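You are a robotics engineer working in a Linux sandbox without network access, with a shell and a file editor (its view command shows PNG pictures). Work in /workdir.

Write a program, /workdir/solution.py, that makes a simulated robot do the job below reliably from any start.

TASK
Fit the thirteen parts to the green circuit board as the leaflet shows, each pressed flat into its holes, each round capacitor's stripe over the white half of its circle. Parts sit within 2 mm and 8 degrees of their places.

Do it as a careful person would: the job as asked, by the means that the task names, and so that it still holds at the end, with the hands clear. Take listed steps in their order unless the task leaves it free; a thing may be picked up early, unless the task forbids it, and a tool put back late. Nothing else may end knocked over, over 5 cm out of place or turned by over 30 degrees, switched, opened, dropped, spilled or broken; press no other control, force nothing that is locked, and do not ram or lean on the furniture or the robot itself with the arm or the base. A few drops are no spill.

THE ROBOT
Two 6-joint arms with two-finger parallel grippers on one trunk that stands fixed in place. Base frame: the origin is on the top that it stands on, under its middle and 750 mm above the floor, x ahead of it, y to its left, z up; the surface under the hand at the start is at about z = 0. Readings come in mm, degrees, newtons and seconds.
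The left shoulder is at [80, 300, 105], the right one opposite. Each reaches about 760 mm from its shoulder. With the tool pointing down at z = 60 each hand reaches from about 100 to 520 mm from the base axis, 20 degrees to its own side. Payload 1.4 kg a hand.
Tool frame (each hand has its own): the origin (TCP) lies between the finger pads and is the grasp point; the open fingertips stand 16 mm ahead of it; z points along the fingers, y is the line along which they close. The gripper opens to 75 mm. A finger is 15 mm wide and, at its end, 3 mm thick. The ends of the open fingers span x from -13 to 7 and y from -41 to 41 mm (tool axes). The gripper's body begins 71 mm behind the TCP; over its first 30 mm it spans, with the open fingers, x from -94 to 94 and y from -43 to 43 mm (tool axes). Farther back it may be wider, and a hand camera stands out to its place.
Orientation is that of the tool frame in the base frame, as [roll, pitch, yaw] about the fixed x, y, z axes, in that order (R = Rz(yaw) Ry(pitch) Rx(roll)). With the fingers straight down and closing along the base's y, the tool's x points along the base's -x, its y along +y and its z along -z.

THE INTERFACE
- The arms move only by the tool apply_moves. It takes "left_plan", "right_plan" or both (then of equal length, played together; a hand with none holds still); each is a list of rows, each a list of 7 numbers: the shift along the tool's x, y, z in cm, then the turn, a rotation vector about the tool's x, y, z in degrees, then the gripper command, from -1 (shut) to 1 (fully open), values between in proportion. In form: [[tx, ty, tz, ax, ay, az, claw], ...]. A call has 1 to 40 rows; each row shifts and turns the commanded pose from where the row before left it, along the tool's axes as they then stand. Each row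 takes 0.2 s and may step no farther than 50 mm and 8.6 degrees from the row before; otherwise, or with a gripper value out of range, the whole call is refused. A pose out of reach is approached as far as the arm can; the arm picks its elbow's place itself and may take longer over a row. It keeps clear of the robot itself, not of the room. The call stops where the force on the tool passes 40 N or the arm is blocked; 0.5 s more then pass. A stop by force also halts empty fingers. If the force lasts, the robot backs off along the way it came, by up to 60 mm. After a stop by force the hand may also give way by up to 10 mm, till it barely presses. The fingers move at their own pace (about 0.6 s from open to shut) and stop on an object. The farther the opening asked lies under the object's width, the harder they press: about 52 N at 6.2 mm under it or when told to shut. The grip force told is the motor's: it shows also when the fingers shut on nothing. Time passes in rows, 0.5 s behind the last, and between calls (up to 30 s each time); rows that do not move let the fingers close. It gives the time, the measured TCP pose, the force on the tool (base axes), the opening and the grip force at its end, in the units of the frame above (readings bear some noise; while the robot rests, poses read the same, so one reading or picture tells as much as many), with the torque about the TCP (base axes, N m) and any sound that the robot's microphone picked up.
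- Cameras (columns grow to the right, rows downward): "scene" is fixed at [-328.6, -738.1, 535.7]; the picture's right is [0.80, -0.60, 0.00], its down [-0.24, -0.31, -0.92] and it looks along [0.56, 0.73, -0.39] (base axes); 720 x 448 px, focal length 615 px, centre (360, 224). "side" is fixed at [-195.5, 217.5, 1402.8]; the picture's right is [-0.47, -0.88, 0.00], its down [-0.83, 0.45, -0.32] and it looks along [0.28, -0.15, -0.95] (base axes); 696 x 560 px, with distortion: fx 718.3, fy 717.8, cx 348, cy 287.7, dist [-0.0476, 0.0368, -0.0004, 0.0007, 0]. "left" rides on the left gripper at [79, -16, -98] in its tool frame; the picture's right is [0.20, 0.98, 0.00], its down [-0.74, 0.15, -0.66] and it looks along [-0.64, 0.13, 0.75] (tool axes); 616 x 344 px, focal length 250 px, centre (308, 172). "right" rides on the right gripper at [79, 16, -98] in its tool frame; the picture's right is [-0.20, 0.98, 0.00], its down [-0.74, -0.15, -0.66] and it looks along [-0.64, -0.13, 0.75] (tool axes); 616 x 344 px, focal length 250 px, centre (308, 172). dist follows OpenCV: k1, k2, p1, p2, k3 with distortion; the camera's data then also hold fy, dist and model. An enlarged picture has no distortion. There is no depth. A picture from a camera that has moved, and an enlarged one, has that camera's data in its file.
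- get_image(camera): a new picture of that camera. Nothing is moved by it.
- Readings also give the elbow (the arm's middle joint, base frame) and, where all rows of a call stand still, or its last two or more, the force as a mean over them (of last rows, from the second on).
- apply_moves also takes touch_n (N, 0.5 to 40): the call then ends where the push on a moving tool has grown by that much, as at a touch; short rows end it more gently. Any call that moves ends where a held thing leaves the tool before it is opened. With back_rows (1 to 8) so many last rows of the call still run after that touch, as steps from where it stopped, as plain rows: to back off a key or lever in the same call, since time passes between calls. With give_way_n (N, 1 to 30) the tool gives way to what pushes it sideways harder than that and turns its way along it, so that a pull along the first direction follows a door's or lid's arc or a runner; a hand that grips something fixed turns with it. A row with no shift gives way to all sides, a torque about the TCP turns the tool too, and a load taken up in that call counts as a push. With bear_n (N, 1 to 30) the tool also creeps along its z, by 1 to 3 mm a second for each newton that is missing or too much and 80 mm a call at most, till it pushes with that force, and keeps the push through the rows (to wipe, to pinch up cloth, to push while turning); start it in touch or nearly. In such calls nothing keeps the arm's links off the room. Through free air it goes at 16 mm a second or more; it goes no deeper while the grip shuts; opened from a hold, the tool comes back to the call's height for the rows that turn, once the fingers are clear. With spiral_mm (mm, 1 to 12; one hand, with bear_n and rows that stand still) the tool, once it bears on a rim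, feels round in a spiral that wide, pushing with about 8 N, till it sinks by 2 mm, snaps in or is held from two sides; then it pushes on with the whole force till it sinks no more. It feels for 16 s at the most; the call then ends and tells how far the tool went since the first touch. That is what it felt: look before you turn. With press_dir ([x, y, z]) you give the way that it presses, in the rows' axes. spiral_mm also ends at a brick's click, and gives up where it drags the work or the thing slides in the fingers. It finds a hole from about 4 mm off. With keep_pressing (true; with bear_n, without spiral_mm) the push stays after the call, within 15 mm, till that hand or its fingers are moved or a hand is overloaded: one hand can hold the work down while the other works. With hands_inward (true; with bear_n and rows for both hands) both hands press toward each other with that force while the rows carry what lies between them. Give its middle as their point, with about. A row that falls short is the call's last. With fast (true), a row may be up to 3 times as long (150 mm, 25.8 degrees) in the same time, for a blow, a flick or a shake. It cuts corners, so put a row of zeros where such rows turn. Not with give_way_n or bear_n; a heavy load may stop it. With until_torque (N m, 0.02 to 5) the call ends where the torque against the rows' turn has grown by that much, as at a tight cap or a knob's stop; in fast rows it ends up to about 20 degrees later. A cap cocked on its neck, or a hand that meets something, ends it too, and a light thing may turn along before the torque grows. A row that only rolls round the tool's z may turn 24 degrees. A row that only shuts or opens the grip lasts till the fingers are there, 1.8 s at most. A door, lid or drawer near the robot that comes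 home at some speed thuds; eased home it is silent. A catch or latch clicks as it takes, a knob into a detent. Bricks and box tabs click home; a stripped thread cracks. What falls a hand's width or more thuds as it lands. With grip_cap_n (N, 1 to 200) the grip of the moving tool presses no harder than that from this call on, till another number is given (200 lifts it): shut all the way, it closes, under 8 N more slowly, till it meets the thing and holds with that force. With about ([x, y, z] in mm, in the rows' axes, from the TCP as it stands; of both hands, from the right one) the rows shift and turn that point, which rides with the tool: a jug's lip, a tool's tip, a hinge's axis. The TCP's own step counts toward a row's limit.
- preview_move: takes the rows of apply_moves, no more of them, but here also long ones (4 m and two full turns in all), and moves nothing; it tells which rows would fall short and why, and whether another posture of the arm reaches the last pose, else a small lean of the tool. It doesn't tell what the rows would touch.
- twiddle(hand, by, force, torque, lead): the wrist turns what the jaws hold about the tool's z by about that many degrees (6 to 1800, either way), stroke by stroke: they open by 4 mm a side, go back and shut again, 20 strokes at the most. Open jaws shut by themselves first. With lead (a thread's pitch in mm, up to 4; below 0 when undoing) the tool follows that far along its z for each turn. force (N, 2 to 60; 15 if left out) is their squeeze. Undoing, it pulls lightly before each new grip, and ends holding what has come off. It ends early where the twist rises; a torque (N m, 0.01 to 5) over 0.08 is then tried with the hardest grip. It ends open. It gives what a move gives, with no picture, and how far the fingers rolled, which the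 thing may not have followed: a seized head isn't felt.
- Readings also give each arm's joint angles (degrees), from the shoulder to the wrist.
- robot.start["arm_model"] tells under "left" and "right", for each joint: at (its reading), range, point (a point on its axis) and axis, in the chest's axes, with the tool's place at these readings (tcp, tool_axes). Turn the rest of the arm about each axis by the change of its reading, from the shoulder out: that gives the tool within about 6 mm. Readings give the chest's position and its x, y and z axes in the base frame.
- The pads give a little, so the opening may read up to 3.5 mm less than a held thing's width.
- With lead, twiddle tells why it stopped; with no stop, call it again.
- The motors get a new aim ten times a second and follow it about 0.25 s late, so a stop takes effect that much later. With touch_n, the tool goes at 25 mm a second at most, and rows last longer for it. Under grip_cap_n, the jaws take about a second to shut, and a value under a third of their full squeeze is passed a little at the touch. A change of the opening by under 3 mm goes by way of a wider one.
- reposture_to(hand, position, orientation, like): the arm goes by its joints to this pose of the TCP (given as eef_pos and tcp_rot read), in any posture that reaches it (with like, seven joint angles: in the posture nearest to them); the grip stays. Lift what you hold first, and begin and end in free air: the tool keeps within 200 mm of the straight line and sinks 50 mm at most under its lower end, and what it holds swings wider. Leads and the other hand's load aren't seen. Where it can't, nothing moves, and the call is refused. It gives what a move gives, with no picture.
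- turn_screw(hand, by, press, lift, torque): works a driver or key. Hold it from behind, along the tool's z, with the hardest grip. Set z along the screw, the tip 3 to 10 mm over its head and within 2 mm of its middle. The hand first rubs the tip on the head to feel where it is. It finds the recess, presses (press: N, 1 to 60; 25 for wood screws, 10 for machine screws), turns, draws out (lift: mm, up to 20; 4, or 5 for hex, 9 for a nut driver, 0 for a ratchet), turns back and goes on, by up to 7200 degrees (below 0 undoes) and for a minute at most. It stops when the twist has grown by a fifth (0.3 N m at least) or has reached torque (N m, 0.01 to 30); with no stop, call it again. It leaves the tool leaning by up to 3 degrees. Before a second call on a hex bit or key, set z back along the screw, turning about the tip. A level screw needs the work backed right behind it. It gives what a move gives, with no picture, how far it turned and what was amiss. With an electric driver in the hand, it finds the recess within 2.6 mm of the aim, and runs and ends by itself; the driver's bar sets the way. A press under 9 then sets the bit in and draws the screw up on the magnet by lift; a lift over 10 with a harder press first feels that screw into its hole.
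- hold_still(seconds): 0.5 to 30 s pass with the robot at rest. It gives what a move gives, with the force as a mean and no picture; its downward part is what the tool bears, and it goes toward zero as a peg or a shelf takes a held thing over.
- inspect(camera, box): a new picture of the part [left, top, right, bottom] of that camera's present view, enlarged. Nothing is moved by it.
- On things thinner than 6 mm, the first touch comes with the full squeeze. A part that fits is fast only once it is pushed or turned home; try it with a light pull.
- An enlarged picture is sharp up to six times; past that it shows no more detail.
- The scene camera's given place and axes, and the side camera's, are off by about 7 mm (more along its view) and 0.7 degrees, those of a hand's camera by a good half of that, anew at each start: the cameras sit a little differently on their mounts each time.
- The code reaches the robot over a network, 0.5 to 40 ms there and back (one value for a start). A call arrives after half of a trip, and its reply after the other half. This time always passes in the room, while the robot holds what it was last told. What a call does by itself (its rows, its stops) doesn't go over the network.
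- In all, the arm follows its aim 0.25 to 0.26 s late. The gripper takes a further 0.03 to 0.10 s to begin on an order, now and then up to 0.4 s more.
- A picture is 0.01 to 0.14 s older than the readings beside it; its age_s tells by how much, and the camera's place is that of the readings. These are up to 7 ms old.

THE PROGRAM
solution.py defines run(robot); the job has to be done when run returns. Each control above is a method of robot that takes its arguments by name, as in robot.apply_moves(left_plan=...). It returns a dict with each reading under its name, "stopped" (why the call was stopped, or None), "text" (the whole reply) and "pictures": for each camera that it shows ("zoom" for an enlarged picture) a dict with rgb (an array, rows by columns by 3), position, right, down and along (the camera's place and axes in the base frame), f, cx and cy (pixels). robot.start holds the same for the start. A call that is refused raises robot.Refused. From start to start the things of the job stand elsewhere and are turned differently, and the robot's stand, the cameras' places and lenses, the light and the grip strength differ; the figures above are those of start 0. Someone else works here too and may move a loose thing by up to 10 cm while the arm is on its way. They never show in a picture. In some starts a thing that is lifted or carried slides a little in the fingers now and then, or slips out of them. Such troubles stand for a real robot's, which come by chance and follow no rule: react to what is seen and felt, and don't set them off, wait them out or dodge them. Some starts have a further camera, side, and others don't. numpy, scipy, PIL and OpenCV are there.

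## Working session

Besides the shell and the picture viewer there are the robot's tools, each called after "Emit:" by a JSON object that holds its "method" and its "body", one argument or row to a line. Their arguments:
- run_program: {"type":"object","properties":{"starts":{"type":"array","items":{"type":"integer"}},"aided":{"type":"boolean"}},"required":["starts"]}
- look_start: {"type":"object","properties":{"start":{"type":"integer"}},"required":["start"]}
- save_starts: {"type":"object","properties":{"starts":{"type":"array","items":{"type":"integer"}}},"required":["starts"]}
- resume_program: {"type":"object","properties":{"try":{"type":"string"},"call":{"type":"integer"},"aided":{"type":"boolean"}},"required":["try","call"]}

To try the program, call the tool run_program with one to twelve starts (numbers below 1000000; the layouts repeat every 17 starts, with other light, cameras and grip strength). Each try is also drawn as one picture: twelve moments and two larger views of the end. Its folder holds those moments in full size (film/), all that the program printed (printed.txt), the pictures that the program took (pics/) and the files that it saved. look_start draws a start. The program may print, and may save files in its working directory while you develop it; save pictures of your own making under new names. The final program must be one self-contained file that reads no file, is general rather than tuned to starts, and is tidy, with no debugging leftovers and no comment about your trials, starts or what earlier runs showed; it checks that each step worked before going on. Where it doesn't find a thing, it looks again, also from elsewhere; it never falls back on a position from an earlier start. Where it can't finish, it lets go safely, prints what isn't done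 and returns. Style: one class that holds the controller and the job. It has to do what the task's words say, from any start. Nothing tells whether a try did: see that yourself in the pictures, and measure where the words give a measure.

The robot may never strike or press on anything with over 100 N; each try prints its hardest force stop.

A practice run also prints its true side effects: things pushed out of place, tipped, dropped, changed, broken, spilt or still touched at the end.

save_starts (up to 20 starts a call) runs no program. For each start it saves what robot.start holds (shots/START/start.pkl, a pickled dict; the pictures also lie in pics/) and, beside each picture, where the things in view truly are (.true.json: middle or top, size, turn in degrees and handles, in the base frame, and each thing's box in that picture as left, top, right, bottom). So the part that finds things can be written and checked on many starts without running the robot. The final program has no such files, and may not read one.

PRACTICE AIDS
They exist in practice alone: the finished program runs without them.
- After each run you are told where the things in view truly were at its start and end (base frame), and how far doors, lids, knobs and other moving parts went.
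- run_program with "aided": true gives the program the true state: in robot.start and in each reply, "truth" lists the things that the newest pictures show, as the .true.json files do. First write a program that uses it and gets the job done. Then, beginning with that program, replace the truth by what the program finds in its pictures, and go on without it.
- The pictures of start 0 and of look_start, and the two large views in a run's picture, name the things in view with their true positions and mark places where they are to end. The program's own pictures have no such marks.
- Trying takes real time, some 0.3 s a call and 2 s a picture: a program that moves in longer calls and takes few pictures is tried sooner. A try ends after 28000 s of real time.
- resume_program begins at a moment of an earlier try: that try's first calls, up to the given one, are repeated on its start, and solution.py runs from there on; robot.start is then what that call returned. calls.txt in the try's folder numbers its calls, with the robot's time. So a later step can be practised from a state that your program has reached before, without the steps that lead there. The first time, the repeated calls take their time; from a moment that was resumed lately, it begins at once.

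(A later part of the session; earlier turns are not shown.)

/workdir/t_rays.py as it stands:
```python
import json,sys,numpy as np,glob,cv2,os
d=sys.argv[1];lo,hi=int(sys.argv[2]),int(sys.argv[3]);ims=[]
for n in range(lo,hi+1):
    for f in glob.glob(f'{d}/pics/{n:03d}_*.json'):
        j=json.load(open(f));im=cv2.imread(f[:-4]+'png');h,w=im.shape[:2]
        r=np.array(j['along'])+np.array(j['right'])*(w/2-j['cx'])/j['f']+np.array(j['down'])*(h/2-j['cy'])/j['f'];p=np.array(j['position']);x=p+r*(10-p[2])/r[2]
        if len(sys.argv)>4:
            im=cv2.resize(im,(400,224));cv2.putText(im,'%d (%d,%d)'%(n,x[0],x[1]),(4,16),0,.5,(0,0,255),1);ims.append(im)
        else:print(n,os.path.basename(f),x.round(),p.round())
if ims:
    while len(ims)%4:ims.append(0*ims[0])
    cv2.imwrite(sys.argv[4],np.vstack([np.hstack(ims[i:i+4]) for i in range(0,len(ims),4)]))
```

View /tmp/a.png

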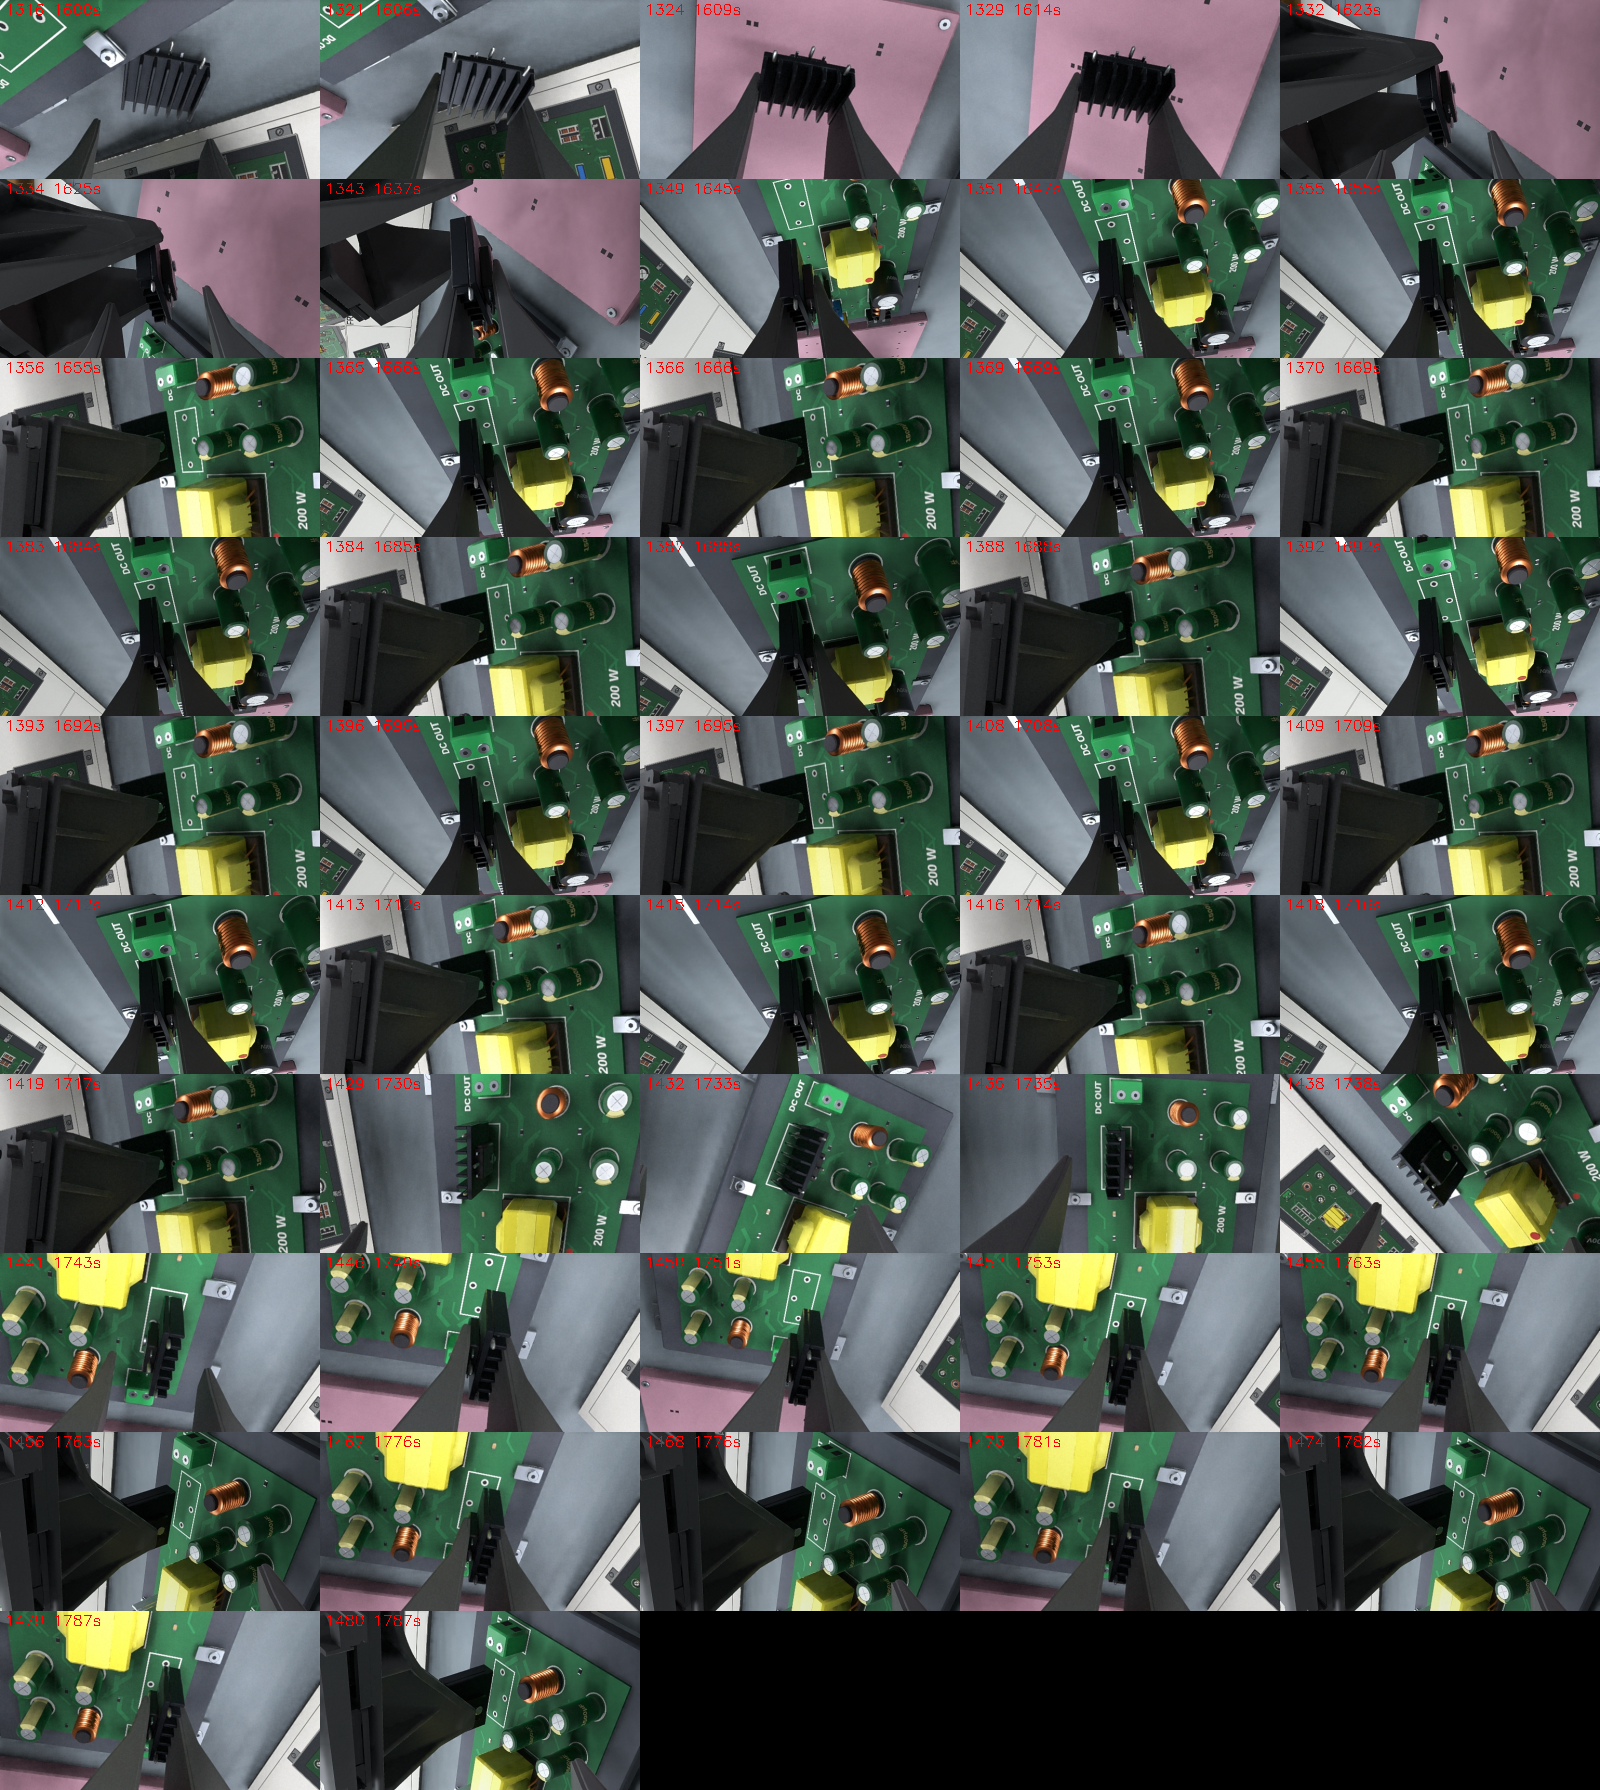

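```bash
cd /workdir; sed -n '/^def polish/,$p' src/e_search.py; grep -n -A32 "^def heat_sink" src/c_parts.py; sed -n '/^def build_kind/,/^def [a-z]/p' src/c_parts.py; grep -n -A6 "^def sits_well" src/*.py
```

```text
def polish(model, T, views, maps, stages, prior=None, slides=None):
    if slides is None:
        slides = np.array([best_slide(model, T, view, cues, view.doubt) for view, cues in zip(views, maps)])
    fit = refine(model, T, views, stages, prior, slides)
    if fit:
        total, seen = paint_score(model, fit, maps)
        fit.colour, fit.score = total / seen, fit.evidence + PAINT_WORTH * total
    return fit


def best_fit(fits):
    return max(filter(None, fits), key=lambda fit: fit.score, default=None)


def settle_twins(kind, fit, views, maps):
    """Try the poses in which a part's body looks alike, and keep the best; its lead tells how clear that is."""
    model = kind.model
    poses = fit.pose @ kind.twins
    if kind.round:
        scores = rough_scores(model, poses[:, :3, :3], carry(poses, [model.middle])[:, 0], maps, 1).reshape(2, -1)
        peaks = (scores >= np.roll(scores, 1, 1)) & (scores >= np.roll(scores, -1, 1))
        poses = poses.reshape(2, -1, 4, 4)[np.arange(2)[:, None], np.argsort(np.where(peaks, -scores, 1e9))[:, :3]].reshape(-1, 4, 4)
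    fits = [fit] + [polish(model, T, views, maps, WIDE[2:] + FINE[:1], slides=fit.slides) for T in poses]
    best = best_fit(fits)
    rival = best_fit(f for f in fits if f and angle_between(f.pose, best.pose @ kind.symmetries).min() > 25)
    lead = best.score - (rival.score if rival else 0)
    best = polish(model, best.pose, views, maps, FINE, slides=best.slides)
    if best:
        best.lead = lead
    return best


def rough_poses(kind, maps, centre, floor, rng, doubt=4.0, count=2400):
    """Likely poses of a part that lies about a point, most of them at rest on a floor of that height."""
    rests = kind.rests[rng.integers(len(kind.rests), size=count)]
    middles = centre + doubt * rng.normal(size=(count, 3))
    middles[:, 2] = floor + carry(rests, [kind.model.middle])[:, 0, 2]
    turns = axis_rot(2, rng.uniform(0, 360, count)) @ rests[:, :3, :3]
    askew = count // 3
    turns[:askew] = rot(22 * rng.normal(size=(askew, 3))) @ turns[:askew]
    middles[:askew, 2] += rng.uniform(0, 10, askew)
    return climb(kind.model, turns, middles, maps, rng)


def find_pose(kind, views, maps, poses):
    fit = best_fit(polish(kind.model, T, views, maps, WIDE[1:] + FINE[:1]) for T in poses)
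    return fit and settle_twins(kind, fit, views, maps)


def improve(kind, fit, views, maps, rng):
    """Start anew from poses strewn about a middling fit, for as long as that finds better ones."""
    for _ in range(4):
        if not 0.28 < fit.support < 0.62:
            break
        middle = carry(fit.pose, [kind.model.middle])[0]
        poses = shift(middle) @ twist(rng.normal(size=(14, 6)) * (2.5, 2.5, 2.5, 5, 5, 5)) @ shift(-middle) @ fit.pose
        former, fit = fit, best_fit([fit, find_pose(kind, views, maps, poses)])
        if fit.score < former.score + 5:
            break
    return fit


def settle_roll(kind, fit, views, maps):
    """Try a round part's fit at every roll about its axis, and keep the best."""
    covariance = doubts(fit.pose, (0.5, 0.5, 0.5), (2, 2, 15))
    poses = fit.pose @ pose(axis_rot(2, np.arange(0, 360 / len(kind.symmetries), 15)))
    return best_fit(polish(kind.model, T, views, maps, FINE[:1] + FINE, belief(T, covariance), fit.slides) for T in poses)


def pin_roll(kind, view, P):
    """How far a round part is rolled from the pose P, by the bright lines that its pins make in a view, and the weight of that."""
    body = follow_part(kind, Record(**{**vars(view), "doubt": 1e-3}), P, doubts(P, (2.5, 2.5, 2.5), (0.7, 0.7, 0.01)), 7)
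    if not convincing(body):
        return 0.0, 0.0
    prior = belief(body.pose, doubts(P, (0.01, 0.01, 0.01), (0.01, 0.01, 12)))
    fit = refine(kind.legs, body.pose, [Record(**{**vars(view), "doubt": 0.4})], ((1.2, 0.6, 0.3), (1.0, 0.3, 0.15)), prior)
    if not fit or fit.support < 0.55:
        return 0.0, 0.0
    return rotvec(inv(P) @ fit.pose)[2], 1 / (0.8 + (P[:3, 2] @ fit.spread[3:, 3:] @ P[:3, 2] / 9) ** 2)


def convincing(fit, least=0.44):
    """Whether a fit shows a part that was expected there."""
    return bool(fit) and fit.support + 0.2 * max(fit.colour, 0) > least


def follow_part(kind, view, P, covariance, search):
    """The best fit of a part in one view, near a pose P that is known with a covariance."""
    model, prior = kind.model, belief(P, covariance)
    maps = [cue_maps(view, carry(P, [model.middle])[0], model.radius + search + 3)]
    slid = shift(view.camera[:3, :2] @ best_slide(model, P, view, maps[0], search / 3)) @ P
    starts = ((P, FINE[:1] + FINE), (P, WIDE + FINE), (slid, WIDE[1:] + FINE))
    fits = [polish(model, T, [view], maps, stages, prior, np.zeros((1, 2))) for T, stages in starts]
    for fit in filter(None, fits):
        change = np.r_[(carry(fit.pose, [model.middle]) - carry(P, [model.middle]))[0], rotvec(fit.pose @ inv(P))]
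        fit.score -= 0.5 * change @ prior[1] @ change
    return best_fit(fits)
def build_kind(name):
    size, places, paint, is_round = KINDS[name]
    size = np.array(size, float)
    centre = np.array([0, 0, size[2] / 2])
    flips = [(0, 0, 0), (180, 0, 0)] + ([] if is_round else [(0, 180, 0), (0, 0, 180)])
    twins = twist([(0, 0, 0) + f for f in flips])
    if is_round:
        twins = (twins[:, None] @ pose(axis_rot(2, np.arange(0, 360, 10.0)))).reshape(-1, 4, 4)
        body = lathe([(size[0] / 2, 0), (size[0] / 2, size[2])], sides=12)
    else:
        body = corners(size[0] / 2, size[1] / 2, (0, size[2]))
        for axis in range(3):
            if abs(size[axis - 1] - size[axis - 2]) < 2.5:
                twins = np.concatenate([twins, twins @ turn(90 * np.eye(3)[axis])])
    tips = np.array([(x, y, -PIN_LENGTH) for x, y in places])
    rests = resting_poses(np.r_[body, tips], centre)
    if name == "large capacitor":
        rests = np.concatenate([rests, [shift(0, 0, PIN_LENGTH)] * 4])
    low, high = np.r_[-size[:2] / 2, -PIN_LENGTH], size * (0.5, 0.5, 1)
    cells = np.ceil((high - low) / 14).astype(int)
    middles = low + (np.indices(cells).reshape(3, -1).T + 0.5) * (high - low) / cells
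    balls = np.c_[middles, np.full(len(middles), 0.42 * np.linalg.norm((high - low) / cells))]
    either_way = name in ("film capacitor", "varistor", "coil", "choke")
    model = part_model(name)
    legs = Record(edges=np.concatenate([mark(tip * (1, 1, 0.1), tip * (1, 1, 0.95), -UP) for tip in tips]), middle=np.zeros(3),
                  line_width=1.0, swell=1e-3, body=model.body, layers=())
    return Record(name=name, size=size, centre=centre, paint=paint, round=is_round, striped=is_round and not either_way,
                  body=body, tips=tips, balls=balls, model=model, legs=legs, twins=shift(centre) @ twins @ shift(-centre),
                  rests=np.concatenate([rests, [np.eye(4)]]), symmetries=pose(axis_rot(2, [0.0, 180.0][:1 + either_way])))


# Cuts through a finger from its tip back: z, least and most x, and y of its inner and outer face beyond half the opening.
FINGER = np.array([(16.0, -4.6, 7.0, 0.0, 1.8), (0.2, -19.0, 7.3, 0.05, 4.4), (-13.0, -29.4, 7.4, 0.7, 6.6),
                   (-31.0, -47.8, 7.6, 1.8, 14.0), (-44.0, -69.0, 7.8, 2.6, 20.0), (-53.0, -94.0, 8.0, 3.2, 24.0),
                   (-70.0, -94.0, 8.0, 4.0, 24.0)])
OPEN = 75.0


def finger_points(width, side, cuts):
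src/i_grasps.py:122:def sits_well(found):
src/i_grasps.py-123-    """Whether a part that has this pose against its seat is flat on the board and straight in its place."""
src/i_grasps.py-124-    turned = rotvec(found)
src/i_grasps.py-125-    return np.hypot(*found[:2, 3]) < 1.5 and found[2, 3] < 1.2 and np.hypot(*turned[:2]) < 4.5 and abs(turned[2]) < 5.5
```

```bash
cd /workdir; python3 t_rays.py runs/043_start282 190 420 | awk '{gsub(/\[|\]/," "); if (($3-364)^2+($4-140)^2<900) print}'; for d in runs/034_*; do echo $d $(grep -c "snap" $d/log.txt) $(grep -c "tamp" $d/log.txt) $(grep -c "pop" $d/log.txt); done
```

```text
228 228_zoom.json  355. 134.  10.   342. 150. 230. 
231 231_zoom.json  372. 142.  10.   277.  23. 156. 
runs/034_start221 26 0 0
runs/034_start222 28 3 2
runs/034_start226 26 0 4
runs/034_start227 24 1 0
runs/034_start228 28 3 2
runs/034_start230 26 0 0
runs/034_start232 28 1 4
runs/034_start233 28 1 2
runs/034_start234 28 0 2
runs/034_start235 26 0 0
runs/034_start236 26 0 0
runs/034_start237 26 0 0
```

```bash
cd /workdir; python3 - <<'E'
import cv2,numpy as np
d='runs/043_start282/pics/'
im=np.vstack([np.hstack([cv2.imread(d+f'{n}_zoom.png') for n in r]) for r in((228,231),(1321,1438))])
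cv2.imwrite('/tmp/a.png',(255*(im/255.)**.7).astype(np.uint8))
E
grep -n -i -A22 "def .*sink" src/c_parts.py; grep -n "sink" src/c_parts.py; sed -n '/^def paint_score/,/^def polish/p' src/e_search.py; grep -h "lead" runs/034_*/log.txt | grep -E "examine" | awk '{k=""; for(i=1;i<=NF;i++) if($i ~ /^(black|silver|inlet|terminal|transformer|choke|coil|varistor|film|large|small)$/){k=$i;break}; print k, $NF}' | sort -k1,1 -k2,2n | awk '{a[$1]=a[$1]" "int($2)} END{for(k in a)print k,a[k]}'
```

```text
16:         "silver heat sink": ((36, 14, 32), ((-14, 1), (14, 1), (0, -4.6)), "metal", False),
17:         "black heat sink": ((36, 14, 32), ((-14, 1), (14, 1), (0, -4.6)), "dark", False)}
def paint_score(model, fit, maps):
    """The colours' evidence for a fitted pose, and the area that it rests on."""
    total = seen = 0.0
    for m, slide in zip(maps, fit.slides):
        spots, area, paint = seen_spots(model, carry(inv(fit.pose), [m.camera[:3, 3]])[0])
        pixels = project(m, carry(fit.pose, spots) + m.camera[:3, :2] @ slide)[0]
        x, y = np.clip(np.round(pixels), 0, m.size - 1).astype(int).T
        total += m.paints[y, x, paint] @ (area * np.where(paint == PAINTS.index("red"), 4, 1))
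        seen += m.lines[0][y, x, 2] @ area
    return total, max(seen, 1.0)


def polish(model, T, views, maps, stages, prior=None, slides=None):
small  1 3 3 6 10 13 15 21 25 25 25 25 27 28 28 31 33 34 35 35 35 36 37 38 39 41 45 46 46 47 50 52 53 55 57 57 58 58 59 60 60 62 64 65 66 67 81
terminal  9 12 16 21 22 28 30 31 31 36 37 38 41 43 52
choke  139 160 168 188 199 204 206 217 222 239 243 261 264 272 275
film  5 11 12 12 13 14 17 17 17 20 21 21 23 23 24 24 24 25 25 26 26 26 26 27 28 29 31 32 33 39 42
transformer  65 69 72 78 80 81 81 88 89 89 90 95 101 103 106
inlet  12 14 14 14 19 21 21 21 23 24 25 25 26 30
varistor  24 25 26 32 35 35 38 39 39 40 40 41 43 44 44 46
large  16 24 24 33 37 41 42 45 53 56 57 59 63 73 103
silver  3 6 21 23 25 36 38 38 42 42 49 51 113
coil  2 3 3 56 57 61 66 66 70 76 80 81 85
black  0 3 7 17 27 27 28 30 32 32 34 35 38 46 97
```

View /tmp/a.png

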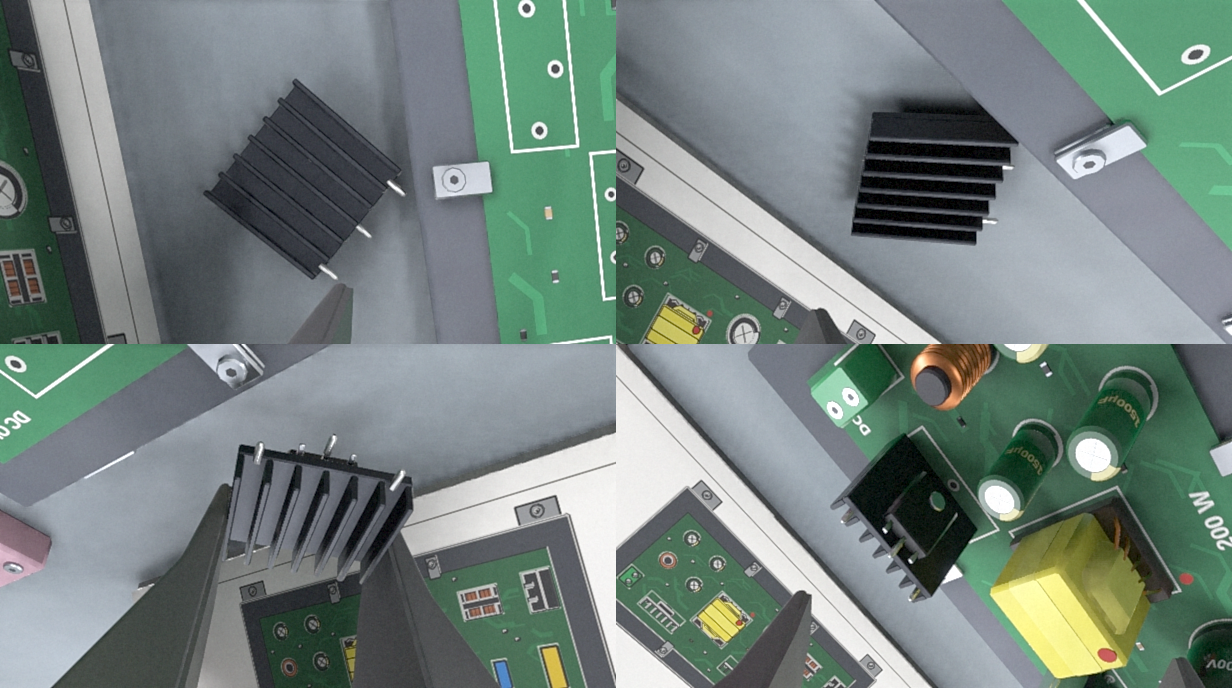

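```bash
cd /workdir; ls; cmp solution.py final_042.py && echo same; wc -l src/*.py
```

```text
__pycache__
ba0.py
brd0.py
build.py
dev.py
devcal.py
dims.py
ed.py
final_042.py
fing.py
fing2.py
fr.py
ho.py
hyst.py
kfit.py
kfit2.py
kin.py
log.txt
mont.py
moves.pkl
opt.json
optdim.py
pics
por.py
prep8.py
rig.py
runs
sh_log.py
shots
solution.py
src
src_bak_0515
src_bak_0900
src_bak_1140
src_bak_run027
src_bak_run029
src_bak_run034
src_bak_run036
src_bak_run042
start0
t_250.py
t_ac.py
t_ac2.py
t_area.py
t_bh.py
t_bo.py
t_board.py
t_body.py
t_body2.py
t_body3.py
t_body4.py
t_body5.py
t_bx.py
t_c4.py
t_c9.py
t_cal.py
t_cal10.py
t_cal11.py
t_cal2.py
t_cal3.py
t_cal4.py
t_cal5.py
t_cal6.py
t_cal7.py
t_cal8.py
t_cal9.py
t_ck.py
t_dg.py
t_dk.py
t_dk2.py
t_dr.py
t_e2.py
t_e3.py
t_ex.py
t_fit.py
t_fr.py
t_fr2.py
t_fr3.py
t_fr4.py
t_g1.py
t_g2.py
t_g3.py
t_g4.py
t_g5.py
t_gap.py
t_hd.py
t_hd2.py
t_id.py
t_ins.py
t_ins1.py
t_ins2.py
t_lf0.py
t_lf1.py
t_lo.py
t_m2.py
t_m3.py
t_map.py
t_mem.py
t_mv.py
t_ol.py
t_pl2.py
t_pl3.py
t_plan.py
t_pop.py
t_prof.py
t_q.py
t_rad.py
t_rays.py
t_ro.py
t_ro2.py
t_ro3.py
t_ro4.py
t_rs.py
t_sil.py
t_sn.py
t_st.py
t_stat.py
t_sum.py
t_sum2.py
t_sv.py
t_sv2.py
t_sv3.py
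t_sv4.py
t_sv5.py
t_sv6.py
t_sv7.py
t_sv8.py
t_sv9.py
t_v.py
t_w.py
t_wy.py
t_x1.py
t_x2.py
tmp
truth.py
v
views.py
vis0.py
x_244.py
x_cal.py
x_dev.py
x_dock.py
x_ins.py
x_prev.py
x_prev2.py
x_pull.py
x_stair.py
x_stiff.py
same
   196 src/a_geom.py
   104 src/b_shapes.py
   141 src/c_parts.py
   161 src/d_fit.py
   266 src/e_search.py
   109 src/f_board.py
   148 src/g_space.py
    72 src/h_errors.py
   125 src/i_grasps.py
   129 src/j_bench.py
   399 src/m_control.py
    53 src/n_calibrate.py
   158 src/o_survey.py
   225 src/p_plan.py
   487 src/q_handle.py
   159 src/r_job.py
  2932 total
```

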